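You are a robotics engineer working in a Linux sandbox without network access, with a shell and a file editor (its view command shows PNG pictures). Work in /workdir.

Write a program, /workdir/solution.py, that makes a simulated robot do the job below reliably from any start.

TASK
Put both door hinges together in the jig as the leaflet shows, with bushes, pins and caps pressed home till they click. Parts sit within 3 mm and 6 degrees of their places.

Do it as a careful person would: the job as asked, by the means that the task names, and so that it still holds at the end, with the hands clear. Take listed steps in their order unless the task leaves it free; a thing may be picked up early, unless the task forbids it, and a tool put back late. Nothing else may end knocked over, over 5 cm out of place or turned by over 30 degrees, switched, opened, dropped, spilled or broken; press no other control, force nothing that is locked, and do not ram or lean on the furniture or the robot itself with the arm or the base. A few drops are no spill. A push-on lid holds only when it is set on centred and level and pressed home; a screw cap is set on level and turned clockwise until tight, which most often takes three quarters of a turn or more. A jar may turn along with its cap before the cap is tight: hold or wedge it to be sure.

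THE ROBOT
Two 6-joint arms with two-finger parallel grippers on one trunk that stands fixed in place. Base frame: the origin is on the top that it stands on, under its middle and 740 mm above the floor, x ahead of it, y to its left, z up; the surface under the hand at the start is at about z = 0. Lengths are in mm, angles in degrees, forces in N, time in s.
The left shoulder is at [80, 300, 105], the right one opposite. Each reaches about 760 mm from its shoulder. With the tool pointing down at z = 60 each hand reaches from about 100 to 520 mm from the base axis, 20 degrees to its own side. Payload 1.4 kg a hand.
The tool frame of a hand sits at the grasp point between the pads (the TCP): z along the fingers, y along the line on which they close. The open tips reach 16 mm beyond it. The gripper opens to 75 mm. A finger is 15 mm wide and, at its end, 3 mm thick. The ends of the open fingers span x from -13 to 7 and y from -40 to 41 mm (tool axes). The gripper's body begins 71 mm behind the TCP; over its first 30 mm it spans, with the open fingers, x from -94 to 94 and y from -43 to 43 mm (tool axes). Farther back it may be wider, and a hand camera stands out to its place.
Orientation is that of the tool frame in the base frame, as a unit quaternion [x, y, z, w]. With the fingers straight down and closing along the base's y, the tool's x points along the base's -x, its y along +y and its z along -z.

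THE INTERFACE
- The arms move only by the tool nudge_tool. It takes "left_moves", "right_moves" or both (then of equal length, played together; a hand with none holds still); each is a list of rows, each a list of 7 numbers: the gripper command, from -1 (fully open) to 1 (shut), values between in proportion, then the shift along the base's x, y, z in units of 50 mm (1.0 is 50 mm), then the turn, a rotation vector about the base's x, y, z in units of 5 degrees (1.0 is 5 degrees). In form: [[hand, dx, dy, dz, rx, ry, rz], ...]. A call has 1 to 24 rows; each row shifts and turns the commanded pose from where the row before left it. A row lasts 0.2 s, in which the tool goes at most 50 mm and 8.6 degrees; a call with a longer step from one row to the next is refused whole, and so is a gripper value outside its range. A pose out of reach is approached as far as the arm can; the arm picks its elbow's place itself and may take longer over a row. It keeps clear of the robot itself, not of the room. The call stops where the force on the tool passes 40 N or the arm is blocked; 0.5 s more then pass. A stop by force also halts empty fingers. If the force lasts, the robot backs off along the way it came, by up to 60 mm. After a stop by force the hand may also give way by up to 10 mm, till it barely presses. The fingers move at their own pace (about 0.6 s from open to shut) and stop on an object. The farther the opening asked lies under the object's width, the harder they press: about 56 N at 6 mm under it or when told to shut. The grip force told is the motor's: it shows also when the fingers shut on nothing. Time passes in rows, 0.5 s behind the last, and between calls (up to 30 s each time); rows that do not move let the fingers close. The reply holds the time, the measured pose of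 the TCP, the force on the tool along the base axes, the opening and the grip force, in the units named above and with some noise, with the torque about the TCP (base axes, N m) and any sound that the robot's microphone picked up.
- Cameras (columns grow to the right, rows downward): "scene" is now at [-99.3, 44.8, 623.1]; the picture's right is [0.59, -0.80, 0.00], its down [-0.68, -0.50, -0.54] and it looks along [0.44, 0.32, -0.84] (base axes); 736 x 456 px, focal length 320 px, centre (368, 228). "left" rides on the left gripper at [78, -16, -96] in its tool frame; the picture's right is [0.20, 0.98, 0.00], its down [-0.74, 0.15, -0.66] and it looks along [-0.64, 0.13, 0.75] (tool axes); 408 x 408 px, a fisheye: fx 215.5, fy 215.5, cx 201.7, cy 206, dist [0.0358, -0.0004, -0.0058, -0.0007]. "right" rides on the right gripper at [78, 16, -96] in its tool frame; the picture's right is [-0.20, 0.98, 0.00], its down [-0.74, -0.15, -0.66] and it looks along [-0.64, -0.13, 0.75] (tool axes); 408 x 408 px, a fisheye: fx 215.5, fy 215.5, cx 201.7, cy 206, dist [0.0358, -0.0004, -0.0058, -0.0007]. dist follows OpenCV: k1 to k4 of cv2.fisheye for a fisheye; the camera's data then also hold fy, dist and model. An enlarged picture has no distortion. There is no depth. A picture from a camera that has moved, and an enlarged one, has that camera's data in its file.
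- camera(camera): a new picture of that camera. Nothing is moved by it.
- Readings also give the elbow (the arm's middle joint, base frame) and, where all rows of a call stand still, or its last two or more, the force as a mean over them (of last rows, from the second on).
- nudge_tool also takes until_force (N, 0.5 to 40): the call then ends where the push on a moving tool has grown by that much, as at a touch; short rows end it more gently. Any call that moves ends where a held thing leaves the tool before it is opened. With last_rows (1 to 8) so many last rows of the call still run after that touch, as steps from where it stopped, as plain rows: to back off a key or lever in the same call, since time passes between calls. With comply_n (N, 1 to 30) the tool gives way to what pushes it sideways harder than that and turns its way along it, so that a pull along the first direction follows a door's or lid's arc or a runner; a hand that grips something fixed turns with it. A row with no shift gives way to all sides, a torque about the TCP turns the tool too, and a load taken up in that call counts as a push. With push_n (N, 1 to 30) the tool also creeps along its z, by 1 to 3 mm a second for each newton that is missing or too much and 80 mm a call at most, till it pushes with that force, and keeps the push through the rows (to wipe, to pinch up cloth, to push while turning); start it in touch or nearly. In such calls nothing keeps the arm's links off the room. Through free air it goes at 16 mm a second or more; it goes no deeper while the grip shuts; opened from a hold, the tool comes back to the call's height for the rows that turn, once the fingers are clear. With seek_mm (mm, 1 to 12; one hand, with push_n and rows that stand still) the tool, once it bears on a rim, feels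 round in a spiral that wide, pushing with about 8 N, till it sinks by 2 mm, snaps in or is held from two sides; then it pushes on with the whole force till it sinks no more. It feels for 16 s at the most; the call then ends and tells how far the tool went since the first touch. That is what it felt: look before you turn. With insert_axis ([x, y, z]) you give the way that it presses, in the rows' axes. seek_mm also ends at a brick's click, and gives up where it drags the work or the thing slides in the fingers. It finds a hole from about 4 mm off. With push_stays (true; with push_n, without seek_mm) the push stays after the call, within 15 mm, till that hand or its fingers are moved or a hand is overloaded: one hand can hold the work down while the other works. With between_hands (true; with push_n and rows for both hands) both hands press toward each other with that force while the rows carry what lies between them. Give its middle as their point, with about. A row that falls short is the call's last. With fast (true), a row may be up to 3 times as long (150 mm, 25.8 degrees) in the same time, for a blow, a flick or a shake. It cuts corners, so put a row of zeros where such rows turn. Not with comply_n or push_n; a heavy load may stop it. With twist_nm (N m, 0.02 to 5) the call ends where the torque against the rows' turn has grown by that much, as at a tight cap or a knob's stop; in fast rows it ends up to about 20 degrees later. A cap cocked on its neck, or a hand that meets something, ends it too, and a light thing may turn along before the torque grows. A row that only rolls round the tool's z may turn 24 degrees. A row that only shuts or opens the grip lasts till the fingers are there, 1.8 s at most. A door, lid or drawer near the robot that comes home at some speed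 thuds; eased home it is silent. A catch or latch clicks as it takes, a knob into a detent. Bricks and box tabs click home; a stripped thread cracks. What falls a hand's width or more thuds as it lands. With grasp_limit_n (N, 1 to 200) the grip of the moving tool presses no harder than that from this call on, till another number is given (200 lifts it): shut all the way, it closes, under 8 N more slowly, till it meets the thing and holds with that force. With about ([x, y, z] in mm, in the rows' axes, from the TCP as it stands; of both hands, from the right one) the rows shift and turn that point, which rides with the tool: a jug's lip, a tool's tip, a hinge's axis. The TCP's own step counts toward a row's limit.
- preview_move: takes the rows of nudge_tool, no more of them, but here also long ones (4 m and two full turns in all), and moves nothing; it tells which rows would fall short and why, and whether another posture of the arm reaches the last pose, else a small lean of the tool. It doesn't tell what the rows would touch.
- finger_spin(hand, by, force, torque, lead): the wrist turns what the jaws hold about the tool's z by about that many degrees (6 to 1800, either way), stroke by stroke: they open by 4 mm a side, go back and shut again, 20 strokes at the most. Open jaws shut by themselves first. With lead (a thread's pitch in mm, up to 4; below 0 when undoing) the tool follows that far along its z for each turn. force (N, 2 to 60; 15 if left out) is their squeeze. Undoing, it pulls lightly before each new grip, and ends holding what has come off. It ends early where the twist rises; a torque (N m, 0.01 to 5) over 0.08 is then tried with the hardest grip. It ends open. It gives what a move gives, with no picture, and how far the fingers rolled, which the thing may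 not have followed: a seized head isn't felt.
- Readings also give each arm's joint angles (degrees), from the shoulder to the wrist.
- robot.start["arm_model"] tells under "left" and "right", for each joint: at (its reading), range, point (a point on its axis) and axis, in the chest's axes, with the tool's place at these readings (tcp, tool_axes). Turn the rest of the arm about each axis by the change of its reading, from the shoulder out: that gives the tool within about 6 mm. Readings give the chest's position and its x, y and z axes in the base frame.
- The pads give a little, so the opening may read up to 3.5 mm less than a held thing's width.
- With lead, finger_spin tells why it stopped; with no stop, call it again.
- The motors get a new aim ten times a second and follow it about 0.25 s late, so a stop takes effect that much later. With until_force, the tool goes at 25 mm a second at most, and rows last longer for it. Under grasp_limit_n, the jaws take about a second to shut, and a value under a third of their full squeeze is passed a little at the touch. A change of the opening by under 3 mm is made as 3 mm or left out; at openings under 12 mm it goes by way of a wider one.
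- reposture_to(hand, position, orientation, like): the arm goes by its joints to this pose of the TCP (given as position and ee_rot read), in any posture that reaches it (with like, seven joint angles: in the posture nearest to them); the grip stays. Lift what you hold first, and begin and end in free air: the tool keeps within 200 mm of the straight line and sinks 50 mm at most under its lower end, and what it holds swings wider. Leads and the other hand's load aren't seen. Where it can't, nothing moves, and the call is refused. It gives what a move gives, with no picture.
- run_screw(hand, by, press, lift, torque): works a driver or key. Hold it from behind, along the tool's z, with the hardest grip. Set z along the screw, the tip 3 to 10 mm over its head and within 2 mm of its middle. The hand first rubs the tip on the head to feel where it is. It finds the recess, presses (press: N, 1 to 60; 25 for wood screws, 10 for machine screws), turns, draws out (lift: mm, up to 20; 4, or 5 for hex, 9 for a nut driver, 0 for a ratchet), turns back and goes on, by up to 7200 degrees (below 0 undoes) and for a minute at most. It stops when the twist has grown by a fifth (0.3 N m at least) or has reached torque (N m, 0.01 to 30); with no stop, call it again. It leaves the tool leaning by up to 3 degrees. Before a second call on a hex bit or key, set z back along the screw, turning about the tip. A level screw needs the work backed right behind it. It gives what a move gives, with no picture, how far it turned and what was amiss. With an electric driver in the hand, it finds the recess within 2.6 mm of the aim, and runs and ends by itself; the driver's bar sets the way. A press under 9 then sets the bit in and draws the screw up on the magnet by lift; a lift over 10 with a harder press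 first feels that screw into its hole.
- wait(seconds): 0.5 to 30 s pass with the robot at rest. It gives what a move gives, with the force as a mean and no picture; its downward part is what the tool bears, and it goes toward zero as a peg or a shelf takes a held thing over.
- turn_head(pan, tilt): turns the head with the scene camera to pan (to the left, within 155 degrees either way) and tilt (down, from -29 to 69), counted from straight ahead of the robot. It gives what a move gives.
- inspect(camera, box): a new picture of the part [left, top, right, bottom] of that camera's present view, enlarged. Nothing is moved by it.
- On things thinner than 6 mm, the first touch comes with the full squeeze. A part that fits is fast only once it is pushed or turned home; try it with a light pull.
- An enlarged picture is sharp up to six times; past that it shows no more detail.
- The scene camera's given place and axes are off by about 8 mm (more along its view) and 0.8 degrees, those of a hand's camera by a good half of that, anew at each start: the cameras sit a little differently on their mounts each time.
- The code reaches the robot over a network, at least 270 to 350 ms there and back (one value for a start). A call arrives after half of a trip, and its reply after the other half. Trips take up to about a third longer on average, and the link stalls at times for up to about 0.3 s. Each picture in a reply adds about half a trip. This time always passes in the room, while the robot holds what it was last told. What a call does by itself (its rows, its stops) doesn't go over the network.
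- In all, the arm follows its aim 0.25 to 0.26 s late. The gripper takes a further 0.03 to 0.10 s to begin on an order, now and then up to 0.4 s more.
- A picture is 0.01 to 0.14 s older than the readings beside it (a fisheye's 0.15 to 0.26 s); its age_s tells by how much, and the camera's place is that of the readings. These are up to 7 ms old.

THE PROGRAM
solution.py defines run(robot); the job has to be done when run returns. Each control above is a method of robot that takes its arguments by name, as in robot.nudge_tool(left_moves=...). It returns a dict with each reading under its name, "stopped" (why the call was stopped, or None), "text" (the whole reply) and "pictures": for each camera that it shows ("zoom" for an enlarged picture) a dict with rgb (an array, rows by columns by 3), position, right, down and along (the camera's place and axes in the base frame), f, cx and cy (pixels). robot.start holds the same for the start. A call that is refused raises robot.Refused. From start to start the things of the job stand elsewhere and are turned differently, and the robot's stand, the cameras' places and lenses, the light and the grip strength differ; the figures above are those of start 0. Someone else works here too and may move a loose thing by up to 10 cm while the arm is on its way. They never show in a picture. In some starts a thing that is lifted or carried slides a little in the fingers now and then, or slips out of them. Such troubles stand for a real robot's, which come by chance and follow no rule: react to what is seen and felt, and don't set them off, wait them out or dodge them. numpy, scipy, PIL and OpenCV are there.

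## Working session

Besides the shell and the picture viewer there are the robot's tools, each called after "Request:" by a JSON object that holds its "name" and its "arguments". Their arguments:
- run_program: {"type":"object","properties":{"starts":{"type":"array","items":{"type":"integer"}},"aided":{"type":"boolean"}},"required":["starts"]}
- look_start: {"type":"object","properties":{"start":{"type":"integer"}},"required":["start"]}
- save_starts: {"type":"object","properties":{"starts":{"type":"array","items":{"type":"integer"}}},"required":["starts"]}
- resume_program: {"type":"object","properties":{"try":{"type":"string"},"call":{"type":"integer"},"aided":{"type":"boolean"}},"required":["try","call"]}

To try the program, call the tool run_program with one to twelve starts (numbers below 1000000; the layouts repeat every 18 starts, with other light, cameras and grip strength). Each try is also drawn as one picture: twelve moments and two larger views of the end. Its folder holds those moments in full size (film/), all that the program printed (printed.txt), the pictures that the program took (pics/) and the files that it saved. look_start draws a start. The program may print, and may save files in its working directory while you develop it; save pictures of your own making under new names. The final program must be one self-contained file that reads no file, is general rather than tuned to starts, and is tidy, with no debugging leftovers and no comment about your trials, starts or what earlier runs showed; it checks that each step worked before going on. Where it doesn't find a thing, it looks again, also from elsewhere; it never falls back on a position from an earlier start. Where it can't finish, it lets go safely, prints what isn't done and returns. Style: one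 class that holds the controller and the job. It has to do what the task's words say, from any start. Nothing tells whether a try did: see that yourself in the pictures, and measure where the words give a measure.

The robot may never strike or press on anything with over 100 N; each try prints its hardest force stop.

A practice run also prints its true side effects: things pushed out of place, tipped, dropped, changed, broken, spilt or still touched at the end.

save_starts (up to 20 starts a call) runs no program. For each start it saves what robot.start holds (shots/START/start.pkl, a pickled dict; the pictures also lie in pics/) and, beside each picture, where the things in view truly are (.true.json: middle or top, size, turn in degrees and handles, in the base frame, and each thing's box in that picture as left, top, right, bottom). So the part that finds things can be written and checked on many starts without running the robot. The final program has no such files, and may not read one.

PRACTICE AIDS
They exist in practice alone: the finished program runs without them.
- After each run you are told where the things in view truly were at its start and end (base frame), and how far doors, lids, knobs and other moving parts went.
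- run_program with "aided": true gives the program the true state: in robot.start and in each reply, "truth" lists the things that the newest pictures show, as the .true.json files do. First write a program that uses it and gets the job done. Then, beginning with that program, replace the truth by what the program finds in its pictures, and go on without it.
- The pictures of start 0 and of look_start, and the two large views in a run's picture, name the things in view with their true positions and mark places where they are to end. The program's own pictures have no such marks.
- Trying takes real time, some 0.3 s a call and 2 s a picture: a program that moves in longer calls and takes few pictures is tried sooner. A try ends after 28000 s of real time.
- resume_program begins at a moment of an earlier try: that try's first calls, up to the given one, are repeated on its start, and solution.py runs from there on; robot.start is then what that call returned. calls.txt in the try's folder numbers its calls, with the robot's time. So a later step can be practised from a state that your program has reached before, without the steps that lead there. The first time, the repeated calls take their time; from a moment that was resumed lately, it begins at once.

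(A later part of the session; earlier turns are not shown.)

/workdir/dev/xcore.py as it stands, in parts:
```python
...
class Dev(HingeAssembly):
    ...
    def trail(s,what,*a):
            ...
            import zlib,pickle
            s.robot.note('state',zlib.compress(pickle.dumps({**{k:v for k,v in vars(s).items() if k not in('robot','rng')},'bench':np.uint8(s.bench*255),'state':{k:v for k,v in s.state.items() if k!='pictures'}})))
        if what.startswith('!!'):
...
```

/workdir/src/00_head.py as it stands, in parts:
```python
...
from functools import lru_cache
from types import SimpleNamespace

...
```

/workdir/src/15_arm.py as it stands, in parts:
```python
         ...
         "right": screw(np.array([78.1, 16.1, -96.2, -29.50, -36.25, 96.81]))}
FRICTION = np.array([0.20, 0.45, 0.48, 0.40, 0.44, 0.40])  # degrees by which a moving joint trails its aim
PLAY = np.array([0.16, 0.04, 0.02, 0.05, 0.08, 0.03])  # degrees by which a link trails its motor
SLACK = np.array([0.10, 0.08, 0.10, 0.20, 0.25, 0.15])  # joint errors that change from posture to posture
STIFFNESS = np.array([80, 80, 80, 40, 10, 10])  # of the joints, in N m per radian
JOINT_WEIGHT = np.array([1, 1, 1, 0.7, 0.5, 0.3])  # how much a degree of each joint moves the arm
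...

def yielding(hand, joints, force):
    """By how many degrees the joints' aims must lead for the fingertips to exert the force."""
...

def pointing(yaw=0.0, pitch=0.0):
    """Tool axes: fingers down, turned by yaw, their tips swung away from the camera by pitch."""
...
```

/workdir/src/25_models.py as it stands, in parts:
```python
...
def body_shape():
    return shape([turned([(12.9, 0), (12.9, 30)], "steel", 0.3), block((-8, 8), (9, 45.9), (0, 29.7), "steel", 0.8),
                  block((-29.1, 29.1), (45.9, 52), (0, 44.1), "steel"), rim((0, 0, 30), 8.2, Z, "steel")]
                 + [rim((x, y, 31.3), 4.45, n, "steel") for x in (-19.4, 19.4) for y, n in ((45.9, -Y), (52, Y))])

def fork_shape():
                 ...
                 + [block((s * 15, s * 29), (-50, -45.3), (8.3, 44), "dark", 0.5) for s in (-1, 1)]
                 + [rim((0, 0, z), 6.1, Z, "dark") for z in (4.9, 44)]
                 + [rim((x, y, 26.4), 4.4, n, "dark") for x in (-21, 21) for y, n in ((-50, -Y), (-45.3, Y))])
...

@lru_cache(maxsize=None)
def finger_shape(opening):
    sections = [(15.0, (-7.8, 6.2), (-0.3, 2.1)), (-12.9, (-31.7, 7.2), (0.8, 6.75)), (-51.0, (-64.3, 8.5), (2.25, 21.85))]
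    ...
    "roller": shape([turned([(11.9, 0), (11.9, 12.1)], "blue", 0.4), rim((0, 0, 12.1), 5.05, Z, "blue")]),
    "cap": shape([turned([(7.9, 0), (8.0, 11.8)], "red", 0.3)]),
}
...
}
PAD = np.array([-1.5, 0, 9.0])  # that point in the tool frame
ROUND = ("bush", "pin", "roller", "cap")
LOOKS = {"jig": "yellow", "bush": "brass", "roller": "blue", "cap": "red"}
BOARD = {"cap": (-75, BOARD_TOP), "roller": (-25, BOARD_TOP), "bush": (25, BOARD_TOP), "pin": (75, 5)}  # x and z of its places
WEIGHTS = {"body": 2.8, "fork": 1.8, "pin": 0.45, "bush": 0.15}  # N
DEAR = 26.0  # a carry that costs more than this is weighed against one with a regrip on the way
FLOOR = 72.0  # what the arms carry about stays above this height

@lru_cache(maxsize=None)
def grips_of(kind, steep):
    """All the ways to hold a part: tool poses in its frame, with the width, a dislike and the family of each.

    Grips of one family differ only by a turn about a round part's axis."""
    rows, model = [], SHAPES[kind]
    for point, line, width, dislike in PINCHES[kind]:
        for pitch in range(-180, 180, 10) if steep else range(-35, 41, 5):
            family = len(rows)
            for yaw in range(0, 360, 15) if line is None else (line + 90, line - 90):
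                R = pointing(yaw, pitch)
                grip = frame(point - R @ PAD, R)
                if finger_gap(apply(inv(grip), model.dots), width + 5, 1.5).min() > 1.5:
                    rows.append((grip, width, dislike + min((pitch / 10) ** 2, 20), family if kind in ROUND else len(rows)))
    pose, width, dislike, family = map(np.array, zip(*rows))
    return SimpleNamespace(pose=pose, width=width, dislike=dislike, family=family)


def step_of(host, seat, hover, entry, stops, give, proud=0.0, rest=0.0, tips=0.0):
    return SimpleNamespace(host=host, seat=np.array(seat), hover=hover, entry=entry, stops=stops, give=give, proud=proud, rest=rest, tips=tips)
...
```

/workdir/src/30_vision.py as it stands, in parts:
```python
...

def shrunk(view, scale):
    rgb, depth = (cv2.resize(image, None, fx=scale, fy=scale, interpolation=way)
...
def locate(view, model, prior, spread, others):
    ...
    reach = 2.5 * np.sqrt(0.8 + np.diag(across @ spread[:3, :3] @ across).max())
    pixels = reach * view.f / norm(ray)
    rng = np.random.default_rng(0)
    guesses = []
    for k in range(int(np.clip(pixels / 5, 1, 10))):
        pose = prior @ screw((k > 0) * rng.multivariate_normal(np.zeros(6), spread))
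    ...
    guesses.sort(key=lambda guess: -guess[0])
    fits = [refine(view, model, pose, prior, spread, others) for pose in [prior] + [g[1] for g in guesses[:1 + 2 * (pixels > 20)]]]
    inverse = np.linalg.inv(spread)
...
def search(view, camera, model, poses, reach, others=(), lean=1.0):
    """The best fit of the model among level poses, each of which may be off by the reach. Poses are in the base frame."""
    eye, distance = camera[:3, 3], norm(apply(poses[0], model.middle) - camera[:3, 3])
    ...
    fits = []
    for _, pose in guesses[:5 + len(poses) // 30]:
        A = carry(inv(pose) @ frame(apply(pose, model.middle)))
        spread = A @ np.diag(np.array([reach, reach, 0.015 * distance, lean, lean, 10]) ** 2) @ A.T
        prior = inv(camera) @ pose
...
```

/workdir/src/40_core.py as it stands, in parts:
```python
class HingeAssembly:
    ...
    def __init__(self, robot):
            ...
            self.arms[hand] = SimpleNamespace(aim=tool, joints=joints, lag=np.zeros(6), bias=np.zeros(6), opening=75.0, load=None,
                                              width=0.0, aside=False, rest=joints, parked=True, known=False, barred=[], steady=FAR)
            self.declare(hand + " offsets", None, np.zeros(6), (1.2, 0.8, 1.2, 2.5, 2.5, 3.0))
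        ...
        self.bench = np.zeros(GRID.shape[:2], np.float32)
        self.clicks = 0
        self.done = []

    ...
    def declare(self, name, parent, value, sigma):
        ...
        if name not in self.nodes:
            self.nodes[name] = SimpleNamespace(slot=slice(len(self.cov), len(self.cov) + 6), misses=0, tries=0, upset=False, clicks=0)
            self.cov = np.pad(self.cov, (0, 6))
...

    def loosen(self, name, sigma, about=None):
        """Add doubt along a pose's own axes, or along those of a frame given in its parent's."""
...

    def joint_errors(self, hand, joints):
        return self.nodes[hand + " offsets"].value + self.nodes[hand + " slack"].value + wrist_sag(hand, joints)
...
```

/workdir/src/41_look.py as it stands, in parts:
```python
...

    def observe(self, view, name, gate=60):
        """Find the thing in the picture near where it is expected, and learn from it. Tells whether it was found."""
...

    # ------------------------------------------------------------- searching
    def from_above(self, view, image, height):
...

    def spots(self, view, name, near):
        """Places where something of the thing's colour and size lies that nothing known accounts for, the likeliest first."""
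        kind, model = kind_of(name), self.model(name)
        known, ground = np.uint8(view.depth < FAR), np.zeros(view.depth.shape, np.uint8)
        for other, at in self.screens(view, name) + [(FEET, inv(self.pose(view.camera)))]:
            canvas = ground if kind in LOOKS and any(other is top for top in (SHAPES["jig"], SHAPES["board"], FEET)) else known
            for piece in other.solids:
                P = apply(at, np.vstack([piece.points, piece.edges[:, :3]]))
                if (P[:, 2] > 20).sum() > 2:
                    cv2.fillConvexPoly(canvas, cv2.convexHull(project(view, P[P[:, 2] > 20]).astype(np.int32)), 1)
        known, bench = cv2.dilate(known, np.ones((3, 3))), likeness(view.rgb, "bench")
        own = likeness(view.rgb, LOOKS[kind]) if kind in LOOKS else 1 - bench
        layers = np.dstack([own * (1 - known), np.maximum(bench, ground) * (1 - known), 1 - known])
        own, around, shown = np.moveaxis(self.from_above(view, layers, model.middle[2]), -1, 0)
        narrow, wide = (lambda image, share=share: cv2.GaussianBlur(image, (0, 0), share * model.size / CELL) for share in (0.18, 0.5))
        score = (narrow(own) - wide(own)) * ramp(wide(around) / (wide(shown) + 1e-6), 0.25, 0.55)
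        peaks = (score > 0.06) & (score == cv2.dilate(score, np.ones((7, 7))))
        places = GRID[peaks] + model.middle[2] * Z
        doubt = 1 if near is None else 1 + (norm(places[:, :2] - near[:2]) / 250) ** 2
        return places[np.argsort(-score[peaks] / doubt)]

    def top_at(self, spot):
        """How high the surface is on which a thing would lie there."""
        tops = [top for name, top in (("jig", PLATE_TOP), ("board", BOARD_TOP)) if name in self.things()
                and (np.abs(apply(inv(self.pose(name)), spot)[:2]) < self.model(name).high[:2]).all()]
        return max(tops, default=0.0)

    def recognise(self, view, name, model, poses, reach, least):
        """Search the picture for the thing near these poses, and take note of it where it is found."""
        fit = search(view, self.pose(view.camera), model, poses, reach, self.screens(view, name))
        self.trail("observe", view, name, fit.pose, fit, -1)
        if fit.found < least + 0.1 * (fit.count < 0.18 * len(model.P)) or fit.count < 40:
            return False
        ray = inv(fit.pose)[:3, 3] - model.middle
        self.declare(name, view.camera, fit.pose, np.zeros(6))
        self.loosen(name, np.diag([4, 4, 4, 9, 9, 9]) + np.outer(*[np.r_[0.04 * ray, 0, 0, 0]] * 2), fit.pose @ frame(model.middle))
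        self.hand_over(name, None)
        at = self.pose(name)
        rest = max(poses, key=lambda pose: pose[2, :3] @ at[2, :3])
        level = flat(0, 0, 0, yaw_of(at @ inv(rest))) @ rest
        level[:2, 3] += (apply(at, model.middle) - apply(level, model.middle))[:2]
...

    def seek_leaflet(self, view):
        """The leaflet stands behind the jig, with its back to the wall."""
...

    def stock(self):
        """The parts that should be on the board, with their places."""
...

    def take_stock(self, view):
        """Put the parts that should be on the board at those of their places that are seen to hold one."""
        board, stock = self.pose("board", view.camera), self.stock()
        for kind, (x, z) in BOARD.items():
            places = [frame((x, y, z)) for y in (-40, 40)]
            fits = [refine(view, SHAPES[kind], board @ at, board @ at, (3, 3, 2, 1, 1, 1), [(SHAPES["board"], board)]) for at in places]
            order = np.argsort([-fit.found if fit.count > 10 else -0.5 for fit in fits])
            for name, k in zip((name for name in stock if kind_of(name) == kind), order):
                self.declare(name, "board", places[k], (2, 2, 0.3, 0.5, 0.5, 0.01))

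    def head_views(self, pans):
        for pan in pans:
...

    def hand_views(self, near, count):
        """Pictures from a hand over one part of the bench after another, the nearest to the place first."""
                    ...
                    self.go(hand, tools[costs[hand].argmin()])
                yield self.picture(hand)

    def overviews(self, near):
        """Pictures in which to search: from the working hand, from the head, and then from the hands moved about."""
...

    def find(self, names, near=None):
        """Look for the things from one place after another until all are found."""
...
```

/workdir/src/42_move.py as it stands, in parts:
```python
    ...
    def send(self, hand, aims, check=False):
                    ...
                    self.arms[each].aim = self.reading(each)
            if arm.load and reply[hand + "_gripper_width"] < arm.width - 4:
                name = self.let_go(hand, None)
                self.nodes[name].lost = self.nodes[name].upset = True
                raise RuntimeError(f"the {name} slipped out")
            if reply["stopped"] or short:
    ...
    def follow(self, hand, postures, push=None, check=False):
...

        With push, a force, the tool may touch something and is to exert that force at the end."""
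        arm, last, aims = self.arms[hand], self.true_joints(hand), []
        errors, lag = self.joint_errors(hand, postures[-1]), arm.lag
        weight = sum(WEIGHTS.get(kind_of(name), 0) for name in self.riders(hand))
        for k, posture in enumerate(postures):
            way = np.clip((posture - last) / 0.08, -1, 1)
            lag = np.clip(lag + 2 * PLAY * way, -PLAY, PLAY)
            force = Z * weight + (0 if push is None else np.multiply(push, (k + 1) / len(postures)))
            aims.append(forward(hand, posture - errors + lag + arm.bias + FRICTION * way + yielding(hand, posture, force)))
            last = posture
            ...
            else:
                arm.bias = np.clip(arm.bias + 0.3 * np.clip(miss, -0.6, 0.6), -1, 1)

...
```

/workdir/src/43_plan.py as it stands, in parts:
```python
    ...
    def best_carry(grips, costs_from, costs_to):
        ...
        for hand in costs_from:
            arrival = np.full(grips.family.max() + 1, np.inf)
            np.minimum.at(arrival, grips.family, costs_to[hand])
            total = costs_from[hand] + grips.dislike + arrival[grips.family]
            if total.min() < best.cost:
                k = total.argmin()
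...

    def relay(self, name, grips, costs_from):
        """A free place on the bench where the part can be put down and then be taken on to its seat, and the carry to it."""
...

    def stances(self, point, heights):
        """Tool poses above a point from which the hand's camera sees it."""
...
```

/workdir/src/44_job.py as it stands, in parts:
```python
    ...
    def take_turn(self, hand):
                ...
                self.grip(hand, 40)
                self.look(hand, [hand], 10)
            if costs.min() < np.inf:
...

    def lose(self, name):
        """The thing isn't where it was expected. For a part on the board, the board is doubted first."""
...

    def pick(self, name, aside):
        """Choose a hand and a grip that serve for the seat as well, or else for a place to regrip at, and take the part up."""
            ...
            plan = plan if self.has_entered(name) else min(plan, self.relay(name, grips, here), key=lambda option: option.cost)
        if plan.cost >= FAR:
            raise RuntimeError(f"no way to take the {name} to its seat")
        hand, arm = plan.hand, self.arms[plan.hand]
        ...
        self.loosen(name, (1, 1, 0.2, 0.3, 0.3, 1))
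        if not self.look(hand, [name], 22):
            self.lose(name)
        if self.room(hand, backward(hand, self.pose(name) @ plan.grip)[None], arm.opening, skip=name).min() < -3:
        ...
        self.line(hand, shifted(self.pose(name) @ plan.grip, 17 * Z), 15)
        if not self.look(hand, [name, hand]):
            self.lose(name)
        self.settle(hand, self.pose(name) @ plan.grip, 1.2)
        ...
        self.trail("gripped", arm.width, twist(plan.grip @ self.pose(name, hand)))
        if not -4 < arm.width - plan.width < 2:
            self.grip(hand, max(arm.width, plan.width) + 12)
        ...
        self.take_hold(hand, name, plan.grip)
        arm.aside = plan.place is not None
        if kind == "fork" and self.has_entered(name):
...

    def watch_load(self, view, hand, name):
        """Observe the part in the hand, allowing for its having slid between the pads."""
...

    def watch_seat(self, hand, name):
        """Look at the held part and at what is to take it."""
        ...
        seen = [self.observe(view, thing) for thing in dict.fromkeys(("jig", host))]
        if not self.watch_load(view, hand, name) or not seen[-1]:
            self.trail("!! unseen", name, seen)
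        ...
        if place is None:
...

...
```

```bash
cd /workdir/dev; cat > t.py <<'EOF'
from lib import *
ims=[]
for o in observations('027_start31'):
    if o.name!='body 0' or o.call not in (31,37,40,55): continue
    n=[n for n in rlog('027_start31')[2] if n[0]==o.call and n[1]=='observe' and n[2]==o.name][0]
    inh=inv(n[6][o.cam])@o.pose; v=load(o.file); v=shrunk(v,min(1,5*norm(apply(o.pose,o.model.middle))/v.f)); A=inv(inh)@frame(PAD); res=[]
    for t in range(-30,31,5):
        p=o.pose@A@screw(np.array([0,0,0,0,t,0.]))@inv(A); S=carry(A)@np.diag(np.array([5,.5,5,1,3,1.])**2)@carry(A).T
        f=locate(v,o.model,p,S,o.others); res.append(f); print('%d: %.2f/%.0f(%.0f)'%(t,f.found,f.support,twist(inv(o.pose@A)@f.pose@A)[4]),end=' ')
    print(); b=max(res,key=lambda f:f.support); ims+= [overlay(v,[(o.model,b.pose)],1.2)]
sheet(ims,'view/a.png',2)
EOF
python3 t.py
```

```text
-30: 0.36/63(-23) -25: 0.69/106(-3) -20: 0.69/106(-3) -15: 0.62/96(-3) -10: 0.69/106(-3) -5: 0.76/119(0) 0: 0.76/118(0) 5: 0.60/81(4) 10: 0.61/82(4) 15: 0.32/47(8) 20: 0.33/52(17) 25: 0.30/48(17) 30: 0.23/31(31) 
-30: 0.38/57(-33) -25: 0.38/57(-32) -20: 0.67/90(-5) -15: 0.67/90(-5) -10: 0.67/90(-5) -5: 0.65/88(0) 0: 0.65/88(0) 5: 0.65/89(0) 10: 0.60/82(6) 15: 0.45/59(13) 20: 0.31/42(18) 25: 0.29/36(23) 30: 0.31/38(30) 
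-30: 0.38/55(-28) -25: 0.37/55(-27) -20: 0.37/54(-27) -15: 0.37/56(-8) -10: 0.67/90(0) -5: 0.67/90(0) 0: 0.60/59(3) 5: 0.65/88(5) 10: 0.61/82(11) 15: 0.58/81(11) 20: 0.45/59(18) 25: 0.32/41(24) 30: 0.27/36(32) 
-30: 0.39/58(-27) -25: 0.39/59(-27) -20: 0.35/57(-22) -15: 0.35/50(-14) -10: 0.35/50(-8) -5: 0.56/57(0) 0: 0.62/78(3) 5: 0.64/79(3) 10: 0.66/91(11) 15: 0.49/68(12) 20: 0.44/59(17) 25: 0.27/36(27) 30: 0.28/36(30) 
-30: 0.36/47(-27) -25: 0.36/44(-12) -20: 0.40/53(-13) -15: 0.40/54(-13) -10: 0.40/54(-13) -5: 0.56/56(0) 0: 0.58/74(7) 5: 0.65/81(4) 10: 0.64/93(10) 15: 0.48/69(14) 20: 0.45/65(20) 25: 0.41/56(21) 30: 0.31/41(29) 
```

View /workdir/view/a.png

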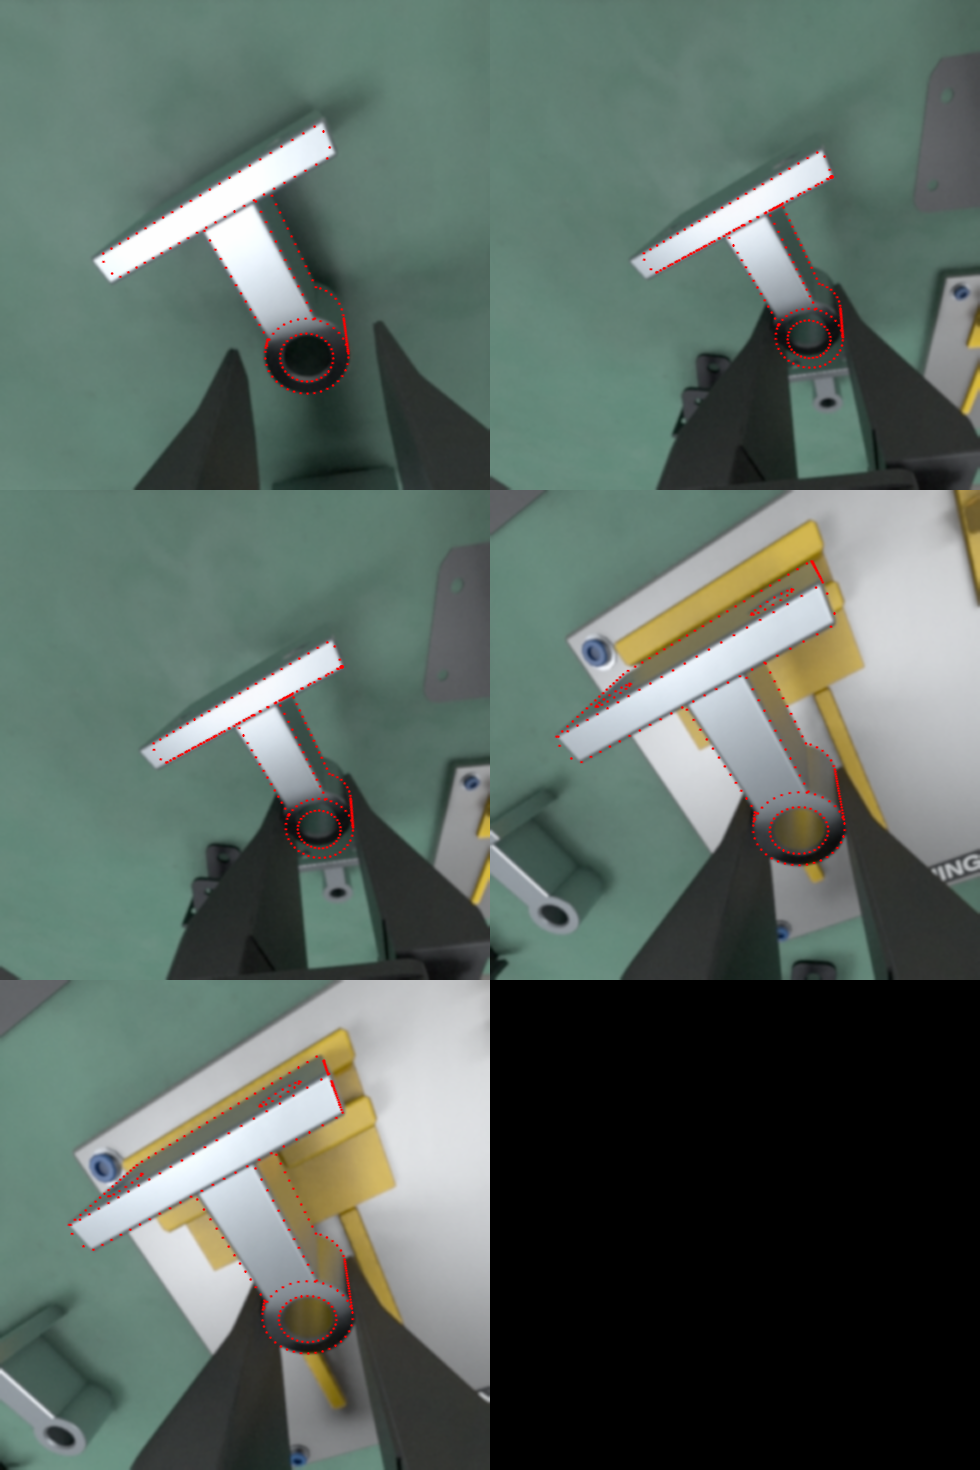

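```bash
cd /workdir; cp -r src /tmp/src_027; python3 - <<'EOF'
import re
def sub(path, old, new, count=1):
    s=open(path).read(); assert s.count(old)>=1,(path,old[:60]); open(path,'w').write(s.replace(old,new) if count==0 else s.replace(old,new,count))
def between(path,a,b,new):
    s=open(path).read(); i=s.index(a); j=s.index(b,i+1) if b else len(s); open(path,'w').write(s[:i]+new+s[j:])
A,M,V,C,L,MV,P,J=['src/'+x for x in '15_arm.py 25_models.py 30_vision.py 40_core.py 41_look.py 42_move.py 43_plan.py 44_job.py'.split()]
# ---- arm
sub(A,"[0.20, 0.45, 0.48, 0.40, 0.44, 0.40]","[0.23, 0.48, 0.55, 0.38, 0.40, 0.36]")
sub(A,"[80, 80, 80, 40, 10, 10]","[80, 80, 80, 10, 10, 10]")
between(A,"def yielding(","def pointing(",'''def yielding(hand, joints, forces):
    """By how many degrees the joints' aims must lead for the hand to exert the forces, each at its point of the tool frame."""
    frames = chain(hand, joints)
    torques = [sum(np.cross(apply(frames[-1], point) - T[:3, 3], force) @ T[:3, axis] for point, force in forces)
               for T, (_, axis) in zip(frames, LINKS)]
    return np.degrees(torques / STIFFNESS) / 1000


''')
# ---- models
sub(M,'''    "cap": shape([turned([(7.9, 0), (8.0, 11.8)], "red", 0.3)]),''','''    "cap": shape([turned([(7.9, 0), (8.0, 11.8)], "red", 0.3), rim((0, 0, 0), 4.2, -Z, "red")]),''')
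sub(M,'''rim((0, 0, 30), 8.2, Z, "steel")]
''','''rim((0, 0, 30), 8.2, Z, "steel"), rim((0, 0, 0), 7, -Z, "steel")]
''')
sub(M,'''+ [rim((0, 0, z), 6.1, Z, "dark") for z in (4.9, 44)]''','''+ [rim((0, 0, z), 6.1, n, "dark") for z, n in ((0, -Z), (4.9, Z), (39.1, -Z), (44, Z))]''')
between(M,"@lru_cache(maxsize=None)\ndef rests(","PAD = np.array",'''# The directions in a part's frame that may point down when it has fallen over.
FALLEN = {
    "body": [(0, 1, 0), (0.95, -0.32, 0), (-0.95, -0.32, 0), (0, -0.23, 0.97)],
    "fork": [(0, -1, 0), (0.97, 0.26, 0), (-0.97, 0.26, 0), (0, -0.75, 0.66), (0.7, 0.19, 0.69), (-0.7, 0.19, 0.69), (0, 0.48, 0.88)],
    "bush": [(0.99, 0, -0.15), (0, 0, 1)],
    "pin": [(1, 0, -0.09), (0, 0, 1)],
    "roller": [(1, 0, 0)],
    "cap": [(1, 0, 0), (0, 0, 1)],
}


@lru_cache(maxsize=None)
def rests(kind):
    """The poses in which the thing can lie on a level top with its middle over the origin, the upright one first.

    A pin stands upright only in a hole of the board."""
    points = np.vstack([piece.points for piece in SHAPES[kind].solids])
    middle, poses = SHAPES[kind].dots.mean(0) * (0, kind not in ROUND, 1), []
    for down in unit(np.array([-Z] + FALLEN.get(kind, []))):
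        R = rot(unit(np.cross(down, -Z) + 1e-6 * Y) * np.degrees(np.arccos(-down[2])))
        poses.append(frame(((points - middle) @ down).max() * Z - R @ middle, R))
    if kind == "pin":
        poses[0][2, 3] = BOARD["pin"][1] - BOARD_TOP
    return poses


# Where a part is pinched: the point between the pads, the line they close on (None: any line across a round part),
# the part's width there, and how much less such a grip is liked.
PINCHES = {
    "body": [((0, 29, 23), 0, 16, 0), ((0, 22, 24), 0, 16, 1), ((0, 35, 26.5), 0, 16, 2), ((0, 29, 7), 0, 16, 8),
             ((0, 49, 38.5), 90, 6.1, 4), ((0, 0, 20), None, 25.8, 25)]
            + [((x, 49, z), 90, 6.1, 10) for x in (-22, 22) for z in (8, 37)],
    "fork": [((0, -24, 39), 0, 30, 0), ((0, -17, 39), 0, 30, 1), ((0, -3, 40), 0, 30, 8), ((0, -10, 4), 0, 30, 12),
             ((0, -39, 5), 0, 30, 12), ((0, -28.1, 55), None, 8, 25)]
            + [((x, -47.6, z), 90, 4.7, 12) for x in (-25, 25) for z in (14, 38)],
    "bush": [((0, 0, 27.3), None, 22, 0), ((0, 0, 7), None, 14, 30)],
    "pin": [((0, 0, 51), None, 18, 0), ((0, 0, 48), None, 18, 3), ((0, 0, 9), None, 10, 30)],
    "roller": [((0, 0, 9), None, 24, 0)],
    "cap": [((0, 0, 8.5), None, 16, 0), ((0, 0, 4), None, 16, 30)],
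}
''')
sub(M,'''WEIGHTS = {"body": 2.8, "fork": 1.8, "pin": 0.45, "bush": 0.15}  # N''','''WEIGHTS = {"body": ((0, 29, 18), 3.3), "fork": ((0, -29, 24), 2.2), "pin": ((0, 0, 32), 0.5), "bush": ((0, 0, 17), 0.2),
           "roller": ((0, 0, 6), 0.1), "cap": ((0, 0, 6), 0)}  # the centre of mass and the weight in N''')
between(M,"def grips_of(","def step_of(",'''def grips_of(kind, steep):
    """The ways to hold a part: tool poses in its frame, with the width, a dislike and the family of each.

    Without steep, the fingers come from above the part. Grips of one family differ only by a turn about a round part's axis."""
    rows, model = [], SHAPES[kind]
    for point, line, width, dislike in PINCHES[kind]:
        for pitch, shallow in product(range(-180, 180, 10) if steep else range(-35, 41, 5), (0, 3) if steep and kind in ROUND else (0,)):
            family = len(rows)
            for yaw in range(0, 360, 15 + 15 * (dislike > 20)) if line is None else (line + 90, line - 90):
                R = pointing(yaw, pitch)
                grip = frame(point - R @ (PAD + shallow * Z), R)
                if finger_gap(apply(inv(grip), model.dots), width + 5, 1.5).min() > 1.5:
                    rows.append((grip, width, dislike + 2 * shallow + min((pitch / 10) ** 2, 20), family if kind in ROUND else len(rows)))
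    pose, width, dislike, family = map(np.array, zip(*rows))
    return SimpleNamespace(pose=pose, width=width, dislike=dislike, family=family)


''')
sub('src/00_head.py',"from types","from itertools import product\nfrom types")
# ---- vision
sub(V,'''    pixels = reach * view.f / norm(ray)
''','''    pixels, turn = reach * view.f / norm(ray), min(np.sqrt(np.diag(spread)[3:].max()), 20)
''')
sub(V,"range(int(np.clip(pixels / 5, 1, 10)))","range(int(np.clip(pixels / 5, 1, 10) + turn))")
sub(V,'''    fits = [refine(view, model, pose, prior, spread, others) for pose in [prior] + [g[1] for g in guesses[:1 + 2 * (pixels > 20)]]]''',
'''    starts = [prior] + [pose for _, pose in guesses[:1 + 2 * (pixels > 20) + int(turn / 2)]]
    fits = [refine(view, model, pose, prior, spread, others) for pose in starts]''')
sub(V,'''    """The best fit of the model among level poses, each of which may be off by the reach. Poses are in the base frame."""''',
'''    """The best fit of the model among poses in the base frame, each of which may be off by the reach and tilted by lean."""''')
sub(V,"[reach, reach, 0.015 * distance, lean, lean, 10]","[reach, reach, 0.015 * distance + (lean - 1) / 2, lean, lean, 10]")
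sub(V,"guesses[:5 + len(poses) // 30]","guesses[:5 + min(len(poses) // 30, 25)]")
# ---- core
sub(C,"misses=0, tries=0, upset=False, clicks=0","misses=[], tries=0, clicks=0")
between(C,"    def loosen(","    def joint_errors(",'''    def spread_of(self, name, sigma, about=None):
        """The covariance of a doubt along a pose's own axes, or along those of a frame given in its parent's."""
        A = np.eye(6) if about is None else carry(inv(self.nodes[name].value) @ about)
        return A @ (np.diag(np.square(sigma)) if np.ndim(sigma) == 1 else sigma) @ A.T

    def loosen(self, name, sigma, about=None):
        slot = self.nodes[name].slot
        self.cov[slot, slot] += self.spread_of(name, sigma, about)

''')
sub(C,"width=0.0, aside=False,","width=0.0, aside=False, place=None,")
sub(C,"self.done = []","self.undone = {}")
# ---- look
between(L,"    def observe(","    # ------------------------------------------------------------- searching",'''    def observe(self, view, name, doubt=None, about=None):
        """Find the thing in the picture near where it is expected, and learn from it. Tells whether it was found.

        A doubt says how far it may have moved meanwhile; that is believed only where it fits the picture clearly better."""
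        prior, J = self.relation(name, view.camera)
        model, kind, best = self.model(name), kind_of(name), None
        ray = inv(prior)[:3, 3] - model.middle
        spread = J @ self.cov @ J.T + 0.01 * np.eye(6)
        spread[:3, :3] += np.outer(ray, ray) * (0.002 if name == "jig" else 0.025 if kind in ROUND else 0.006) ** 2
        for more in [np.zeros((6, 6))] + ([] if doubt is None else [self.spread_of(name, doubt, about)]):
            fit = locate(view, model, prior, spread + more, self.screens(view, name))
            fit.step, fit.more = twist(inv(prior) @ fit.pose), more
            surprise = fit.step @ np.linalg.solve(spread + more, fit.step)
            if fit.found >= (0.45 if kind in LOOKS else 0.5) and fit.count >= 15 and surprise < (60 if doubt is None else 30):
                best = fit if not best or fit.support > 1.12 * best.support and fit.found > best.found else best
            if not more.any() or best in (None, fit):
                self.trail("observe", view, name, prior, fit, surprise)
        if best:
            self.loosen(name, best.more)
            self.learn(J, spread + best.more, best.step, best.information)
        return bool(best)

    def look(self, hand, name, margin, doubt=None):
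        """Take a picture of the thing and observe it. Tells whether it was found."""
        return self.observe(self.picture(hand, self.bounds(name, margin)), name, doubt)

''')
sub(L,"if not more.any() or best in (None, fit):","if not more.any() or best is None or best is fit:")
between(L,"    def spots(","    def seek_leaflet(",'''    def spots(self, view, name, near):
        """Places where something of the thing's colour and size lies that nothing known accounts for, the likeliest first."""
        kind, model = kind_of(name), self.model(name)
        known = cv2.dilate(np.uint8(view.depth < FAR), np.ones((3, 3) if near is None else (19, 19)))
        ground = np.zeros_like(known)
        tops = [SHAPES["jig"], SHAPES["board"]] * (near is not None) + [FEET] * (kind in LOOKS)
        for other, at in self.screens(view, name) + [(FEET, inv(self.pose(view.camera)))]:
            for piece in other.solids:
                P = apply(at, np.vstack([piece.points, piece.edges[:, :3]]))
                if (P[:, 2] > 20).sum() > 2:
                    hull = cv2.convexHull(project(view, P[P[:, 2] > 20]).astype(np.int32))
                    cv2.fillConvexPoly(ground if any(other is top for top in tops) else known, hull, 1)
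        known, bench, grey = cv2.dilate(known, np.ones((3, 3))), likeness(view.rgb, "bench"), view.rgb.mean(2) + 1
        darker = ramp(1 - grey / cv2.dilate(grey, np.ones((31, 31))), 0.15, 0.4) * (1 - likeness(view.rgb, "yellow"))
        own = likeness(view.rgb, LOOKS[kind]) if kind in LOOKS else np.where(ground, darker, 1) * (1 - bench)
        layers = np.dstack([own * (1 - known), np.maximum(bench, ground) * (1 - known), 1 - known])
        own, around, shown = np.moveaxis(self.from_above(view, layers, min(model.middle[2], 22)), -1, 0)
        narrow, wide = (lambda image, share=share: cv2.GaussianBlur(image, (0, 0), share * model.size / CELL) for share in (0.18, 0.5))
        score = (narrow(own) - wide(own)) * ramp(wide(around) / (wide(shown) + 1e-6), 0.25, 0.55)
        peaks = (score > 0.06) & (score == cv2.dilate(score, np.ones((7, 7))))
        places = GRID[peaks] + min(model.middle[2], 22) * Z
        doubt = 1 if near is None else 1 + (norm(places[:, :2] - near[:2]) / 120) ** 2
        return places[np.argsort(-score[peaks] / doubt)]

    def top_at(self, spot, margin=0.0):
        """How high the surface is on which a thing would lie there."""
        tops = [top for name, top in (("jig", PLATE_TOP), ("board", BOARD_TOP)) if name in self.things()
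                and (np.abs(apply(inv(self.pose(name)), spot)[:2]) < self.model(name).high[:2] + margin).all()]
        return max(tops, default=0.0)

    def recognise(self, view, name, model, poses, reach, least, lean=1.0):
        """Search the picture for the thing near these poses, and take note of it where it is found."""
        fit = search(view, self.pose(view.camera), model, poses, reach, self.screens(view, name), lean)
        self.trail("observe", view, name, fit.pose, fit, -1)
        shown = fit.count / max(len(outline(whole_view(view), model, fit.pose).P), 1)
        if fit.found < least + 0.4 * max(0.75 - shown, 0) or fit.count < 40:
            return False
        ray = inv(fit.pose)[:3, 3] - model.middle
        self.declare(name, view.camera, fit.pose, np.zeros(6))
        self.loosen(name, np.diag([4, 4, 4, 9, 9, 9]) + np.outer(*[np.r_[0.04 * ray, 0, 0, 0]] * 2), fit.pose @ frame(model.middle))
        self.hand_over(name, None)
        if lean == 1:
            at = self.pose(name)
            rest = max(poses, key=lambda pose: pose[2, :3] @ at[2, :3])
            level = flat(0, 0, 0, yaw_of(at @ inv(rest))) @ rest
            level[:2, 3] += (apply(at, model.middle) - apply(level, model.middle))[:2]
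            self.assume(name, None, level, (FAR, FAR, 0.2, 0.1, 0.1, FAR), model.middle)
        return True

    def seek(self, view, name, near, tried):
        """Take a closer look at the places in the picture where the thing may be. Tells whether it was found.

        A part that is lost may have fallen over, and on the jig or at an edge it may lean any way."""
        kind, model = kind_of(name), self.model(name)
        if kind == "leaflet":
            return self.seek_leaflet(view)
        if kind == "board":
            model = group(model, [(SHAPES[part], np.array([x, y, z])) for part, (x, z) in BOARD.items() for y in (-40, 40)])
        misses = self.nodes[name].misses if near is not None else []
        fresh = [spot for spot in self.spots(view, name, near) if all(norm(spot - other) > 25 for other in tried.setdefault(kind, []))
                 and sum(norm((spot - miss)[:2]) < 25 for miss in misses) < 3]
        for spot in fresh[:4]:
            tried[kind].append(spot)
            close = self.picture(view.source, spot + corners(*np.outer((-0.62, 0.62), (1, 1, 0.4)) * (model.size + 20)))
            floor = self.top_at(spot) if near is not None else 0.0
            uneven = near is not None and (floor == PLATE_TOP or self.top_at(spot, model.size / 3) != self.top_at(spot, -model.size / 3))
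            nearby = norm(spot - self.pose(view.camera)[:3, 3]) < (1.5 if near is None else 2.5) * model.size
            places = [spot] + [spot + rot(Z * turn) @ X * 0.17 * model.size for turn in range(0, 360 * nearby, 60)]
            poses = [flat(*place[:2], floor, yaw) @ rest for rest in rests(kind)[:1 if near is None else None]
                     for yaw in range(0, 1 if kind in ROUND and abs(rest[2, 2]) > 0.9 else 360, 10) for place in places]
            if uneven:
                leans = self.chance.normal(0, 8, (len(poses), 3)) * (1, 1, 0)
                poses += [frame(spot + 5 * Z, rot(lean)) @ shifted(pose, -spot) for pose, lean in zip(poses, leans)]
            if self.recognise(close, name, model, poses, 0.3 * model.size, 0.56, 12.0 if uneven else 1.0):
                if kind == "board":
                    self.take_stock(close)
                return True
        return False

''')
between(L,"    def stock(","    def head_views(",'''    def take_stock(self, view):
        """Put the small parts at their places on the board, each first one at the place that is seen to hold it more surely."""
        board = self.pose("board", view.camera)
        for kind, (x, z) in BOARD.items():
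            places = [frame((x, y, z)) for y in (-40, 40)]
            fits = [refine(view, SHAPES[kind], board @ at, board @ at, (3, 3, 2, 1, 1, 1), [(SHAPES["board"], board)]) for at in places]
            for station, k in enumerate(np.argsort([-fit.found if fit.count > 10 else -0.5 for fit in fits])):
                self.declare(f"{kind} {station}", "board", places[k], (2, 2, 0.3, 0.5, 0.5, 0.01))

''')
between(L,"    def find(",None,'''    def survey(self):
        """Look from one place after another until the jig, the leaflet, the board and the leaves are found."""
        names = ["jig", "leaflet", "board", "fork 0", "fork 1", "body 0", "body 1"]
        for view in self.overviews(None):
            tried = {}
            names = [name for name in names if not self.seek(view, name, None, tried)]
            if not names:
                return
        raise LookupError("can't find the " + " and the ".join(names))

    def find_again(self, name):
        """Search for a lost part around where it was first missed. What is seen from afar has to pass a close look too."""
        node = self.nodes[name]
        for view in self.overviews(node.misses[0]):
            self.trail("seek", name)
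            if self.seek(view, name, node.misses[0], {}):
                place = self.middle(name)
                if view.source in SIDE and norm((place - self.pose(view.source)[:3, 3])[:2]) < 90:
                    return
                if all(self.seek(close, name, place, {}) for close in self.hand_views(place, 1, name)):
                    return
                node.misses.append(place)
        raise LookupError(f"can't find the {name}")
''')
sub(L,"def hand_views(self, near, count):","def hand_views(self, near, count, name=None):")
sub(L,'''                yield self.picture(hand)

    def overviews''','''                if name:
                    self.nodes[name].lost = True
                yield self.picture(hand)

    def overviews''')
sub(V,"def shrunk(",'''def whole_view(view):
    """The same lens with a far wider picture in which nothing is hidden."""
    return SimpleNamespace(rgb=np.broadcast_to(0, (9000, 9000, 3)), depth=np.broadcast_to(FAR, (9000, 9000)), f=view.f, centre=view.centre + 4000)


def shrunk(''')
sub(C,"        self.clicks = 0\n","        self.chance = np.random.default_rng(0)\n        self.clicks = 0\n")
# ---- move
sub(MV,'''            if arm.load and reply[hand + "_gripper_width"] < arm.width - 4:
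                name = self.let_go(hand, None)
                self.nodes[name].lost = self.nodes[name].upset = True
                raise RuntimeError(f"the {name} slipped out")''','''            if arm.load and reply[hand + "_gripper_width"] < max(arm.width - 4, arm.width / 2):
                self.lose(self.let_go(hand, None), "slipped out")''')
sub(MV,'''        weight = sum(WEIGHTS.get(kind_of(name), 0) for name in self.riders(hand))
''','''        loads = [(apply(self.pose(name, hand), centre), Z * weight) for name in self.riders(hand) for centre, weight in [WEIGHTS[kind_of(name)]]]
''')
sub(MV,'''            force = Z * weight + (0 if push is None else np.multiply(push, (k + 1) / len(postures)))
            aims.append(forward(hand, posture - errors + lag + arm.bias + FRICTION * way + yielding(hand, posture, force)))''',
'''            lead = yielding(hand, posture, loads + [(14 * Z, -Z * (push or 0) * (k + 1) / len(postures))])
            aims.append(forward(hand, posture - errors + lag + arm.bias + FRICTION * way + lead))''')
sub(MV,"With push, a force, the tool may touch something and is to exert that force at the end.","With push, the tool may touch something, and is to press down with that force at the end.")
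sub(MV,"-0.6, 0.6), -1, 1)","-0.6, 0.6), -1.5, 1.5)")
sub(J,"push=-3 * Z","push=3"); sub(J,"push=-force * Z","push=force")
s=open(MV).read().rstrip('\n')+'''

    def lose(self, name, how):
        """Note that the part isn't where it was thought to be."""
        self.nodes[name].misses.append(self.middle(name))
        self.hand_over(name, None)
        self.nodes[name].lost = True
        raise RuntimeError(f"the {name} {how}")
'''
open(MV,'w').write(s)
# ---- plan
between(P,"    def relay(","    def stances(",'''    def relay(self, name, grips, costs_from, first=None):
        """A free place on the bench where the part can be put down to be taken anew, and the carry to it.

        Best is one from which it can go on to its seat, next one where it lies more upright than now, and last any other."""
        kind, tilt, best = kind_of(name), tilt_of(self.pose(name)), SimpleNamespace(cost=np.inf, place=None)
        costs_from = {hand: costs for hand, costs in costs_from.items() if costs.min() < np.inf}
        usable = np.isin(grips.family, [family for costs in costs_from.values() for family in grips.family[costs < np.inf]])
        grips, costs_from = chosen(grips, usable), {hand: costs[usable] for hand, costs in costs_from.items()}
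        every = grips_of(kind, True)
        to_seat = {hand: self.grip_costs(hand, name, every, self.way_in(name), 7) for hand in SIDE}
        usable = np.isin(every.family, every.family[np.minimum(*to_seat.values()) < np.inf])
        every, to_seat = chosen(every, usable), {hand: costs[usable] for hand, costs in to_seat.items()}
        free = cv2.erode(np.uint8(self.bench > 0.5), np.ones((21, 21))) > 0
        for other in set(self.things()) - {name, *self.riders(name)}:
            free &= gap_to(self.model(other), apply(inv(self.pose(other)), GRID + 5 * Z), 0) > 65
        spots = GRID[free]
        spots = spots[np.argsort(norm(spots - self.middle("jig")) * self.chance.uniform(1, 3, len(spots)))]
        lies = [rest for rest in rests(kind)[kind == "pin":] if tilt_of(rest) < tilt + 20 or kind == "pin" and tilt_of(rest) < 100]
        places = [flat(*spot[:2], 0, self.chance.uniform(0, 360)) @ lies[k % 2 * self.chance.integers(len(lies))]
                  for k, spot in enumerate(spots[:1500:6])]
        for k, place in enumerate([first] * (first is not None) + places * bool(costs_from)):
            way = self.way_up(name, place)
            carry_to = self.best_carry(grips, costs_from, {hand: self.grip_costs(hand, name, grips, way, 10) for hand in costs_from})
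            if carry_to.cost + 15 < best.cost:
                onward = self.best_carry(every, {hand: self.grip_costs(hand, name, every, way, 14) for hand in SIDE}, to_seat)
                carry_to.cost += 8 + min(onward.cost, 1000 + 5 * tilt_of(place))
                carry_to.place = place
                best = min(best, carry_to, key=lambda option: option.cost)
            if best.cost < 26 + k:
                break
        return best

''')
sub(P,"arrival = np.full(grips.family.max() + 1, np.inf)","arrival = np.full(grips.family.max(initial=0) + 1, np.inf)")
sub(P,"if total.min() < best.cost:","if total.min(initial=np.inf) < best.cost:")
sub(M,"def step_of(",'''def chosen(grips, which):
    return SimpleNamespace(**{key: column[which] for key, column in vars(grips).items()})


def step_of(''')
# ---- job
sub(J,"self.look(hand, [hand], 10)","self.look(hand, hand, 10)")
between(J,"    def lose(","    def pick(","")
sub(J,'''        if plan.cost >= FAR:
            raise RuntimeError(f"no way to take the {name} to its seat")''','''        if plan.cost >= FAR:
            self.lose(name, "can't be taken where it seems to lie")''')
sub(J,'''        if not self.look(hand, [name], 22):
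            self.lose(name)''','''        turns = kind not in ROUND or tilt_of(pose) > 20
        if not self.look(hand, name, 22, (8, 8, 1 + 7 * (tilt_of(pose) > 20), 2, 2, 10 * turns)):
            self.lose(name, "isn't where it was")''')
sub(J,'''        if not self.look(hand, [name, hand]):
            self.lose(name)''','''        view = self.picture(hand, self.bounds(name, 6))
        self.observe(view, hand)
        if not self.observe(view, name, (3, 3, 3, 3, 3, 3 * turns)):
            self.lose(name, "isn't where it was")''')
sub(J,"if not -4 < arm.width - plan.width < 2:","if not max(plan.width - 4, plan.width / 2) < arm.width < plan.width + 2:")
sub(J,"arm.aside = plan.place is not None","arm.aside, arm.place, self.nodes[name].misses = plan.place is not None, plan.place, []")
between(J,"    def watch_load(","    def watch_seat(",'''    def watch_load(self, view, name):
        """Observe the part in the hand, allowing for its having slid or swung between the pads."""
        self.loosen(name, 0.15 * SLIDE, frame(PAD))
        return any(self.observe(view, name, doubt * SLIDE, frame(PAD)) for doubt in (4, 10))

''')
sub(M,"ROUND = (","SLIDE = np.array([1, 0.03, 1, 0.1, 3, 0.1])  # how a held part moves between the pads, if it does\nROUND = (")
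sub(J,"self.watch_load(view, hand, name)","self.watch_load(view, name)")
sub(J,"self.watch_load(self.picture(hand, self.bounds(name, 10)), hand, name)","self.watch_load(self.picture(hand, self.bounds(name, 10)), name)\n        self.trail(\"deliver\", name)")
sub(J,"place = self.relay(name, grips, {hand: 0 * count}).place","place = self.relay(name, grips, {hand: 0 * count}, self.arms[hand].place).place\n        self.arms[hand].place = None")
sub(J,'''            else:
                self.release(hand, self.host(name))
                return self.settle_in(hand, name)
''','''            else:
                if kind_of(name) not in ROUND:
                    self.watch_seat(hand, name)
                if kind_of(name) in ROUND or norm(self.off_seat(name)[0][:2]) < 4.5 and self.off_seat(name)[1] < 6:
                    self.release(hand, self.host(name))
                    return self.settle_in(hand, name)
''')
sub(J,'''        raise RuntimeError(f"the {name} doesn't go in")''','''        self.arms[hand].aside = node.tries % 12 >= 8 and not self.riders(name)[1:]
        raise RuntimeError(f"the {name} doesn't go in")''')
sub(J,'''            self.nodes[name].upset = True
            self.lose(name)''','''            self.lose(name, "isn't in its seat")''')
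sub(J,'''        found = self.observe(view, name)
        if not found:
            self.loosen(name, (4, 4, 6, 6, 6, 5 * (kind_of(name) not in ROUND)))
            found = self.observe(view, name)
''','''        doubt = np.array([3, 3, 5, 6, 6, 5 * (kind_of(name) not in ROUND)])
        found = any(self.observe(view, name, times * doubt) for times in (1, 2.5))
''')
between(J,"    def fit(","    def swap_stations(",'''    def fit(self, name, aside=False):
        """Do whatever the part needs next until it is in its place or, with aside, out of the jig."""
        trouble, last, node = None, "too many tries", self.nodes[name]
        node.clicks = self.clicks
        for _ in range(30):
            try:
                if trouble:
                    trouble = None
                    self.recover()
                holder = next((hand for hand, arm in self.arms.items() if arm.load == name), None)
                if holder:
                    self.deliver(holder, name)
                elif self.is_lost(name):
                    self.find_again(name)
                elif aside and not self.top_at(self.middle(name)):
                    return
                elif aside or not self.is_placed(name):
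                    self.pick(name, aside)
                elif STEPS[kind_of(name)].proud and self.clicks == node.clicks:
                    self.press(name)
                else:
                    return
            except (RuntimeError, self.robot.Refused) as error:
                trouble = last = error
                self.trail("!!", name, error)
        raise RuntimeError(last)

''')
between(J,"    def work(",None,'''    def set_down(self):
        """Put whatever a hand holds on the bench, and get clear of it."""
        for _ in range(4):
            with suppress(RuntimeError, self.robot.Refused):
                self.recover()
                for hand, arm in self.arms.items():
                    if arm.load:
                        arm.aside = True
                        self.deliver(hand, arm.load)
                return

    def assemble(self):
        """Work through the leaflet. A hinge that can't be finished is left as far as it got."""
        for name in PARTS:
            station = name.split()[1]
            try:
                if name == "fork 0":
                    for barred in (0, 1):
                        if self.foot_room(f"fork {barred}", 0) < 3 and self.foot_room(f"fork {barred}", -1) > SEAT_ROOM:
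                            self.lift_across(barred)
                if any(part.endswith(station) for part in self.undone):
                    raise RuntimeError("the step before it isn't done")
                if kind_of(name) == "fork" and self.foot_room(name, -1) <= SEAT_ROOM:
                    raise RuntimeError("the block that an arm stands on takes up its seat")
                self.fit(name)
                self.trail("DONE", name, self.state["clock"])
            except (RuntimeError, LookupError, self.robot.Refused) as error:
                self.undone[name] = error
                self.trail("FAILED", name, error)
                self.set_down()

    def work(self):
        self.survey()
        for hand in SIDE:
            self.choose_rest(hand)
        self.assemble()
        self.recover()
        for hand in SIDE:
            self.park(hand)
''')
sub(M,"FLOOR = 72.0","SEAT_ROOM = -2.0  # a part that would reach farther than this into an arm's foot can't be seated\nFLOOR = 72.0")
EOF
cat > dev/x5.py <<'EOF'
WATCHDOG=1100
def main(robot):
    d=Dev(robot)
    try: d.work()
    except (RuntimeError,LookupError,Abort) as e: print('!! GAVE UP',repr(e)); _tb.print_exc(file=__import__('sys').stdout)
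    print('!! undone',{k:str(v) for k,v in d.undone.items() if 'before' not in str(v)})
EOF
sed -i "s/not in('robot','rng')/not in('robot','undone')/" dev/xcore.py
./mkx.sh x5.py; cd dev; cat > t.py <<'EOF'
from lib import *
for k in PINCHES:
    t=time.time(); print(k,len(grips_of(k,False).pose),len(grips_of(k,True).pose),'%.1f s'%(time.time()-t),[round(tilt_of(r)) for r in rests(k)],[r[2,3].round(1) for r in rests(k)])
EOF
python3 t.py
```

```text
ok 1.1362152099609375
body 128 252 0.1 s [0, 90, 90, 90, 167] [np.float64(0.0), np.float64(52.0), np.float64(12.9), np.float64(12.9), np.float64(32.3)]
fork 302 386 0.1 s [0, 90, 90, 90, 131, 134, 134, 151] [np.float64(0.0), np.float64(50.0), np.float64(16.3), np.float64(16.3), np.float64(66.6), np.float64(42.1), np.float64(42.1), np.float64(45.3)]
bush 384 2229 0.2 s [0, 81, 180] [np.float64(0.0), np.float64(6.9), np.float64(28.4)]
pin 780 4056 0.3 s [0, 85, 180] [np.float64(-17.0), np.float64(4.9), np.float64(54.0)]
roller 384 1728 0.1 s [0, 90] [np.float64(0.0), np.float64(11.9)]
cap 576 2592 0.2 s [0, 90, 180] [np.float64(0.0), np.float64(8.0), np.float64(11.8)]
```

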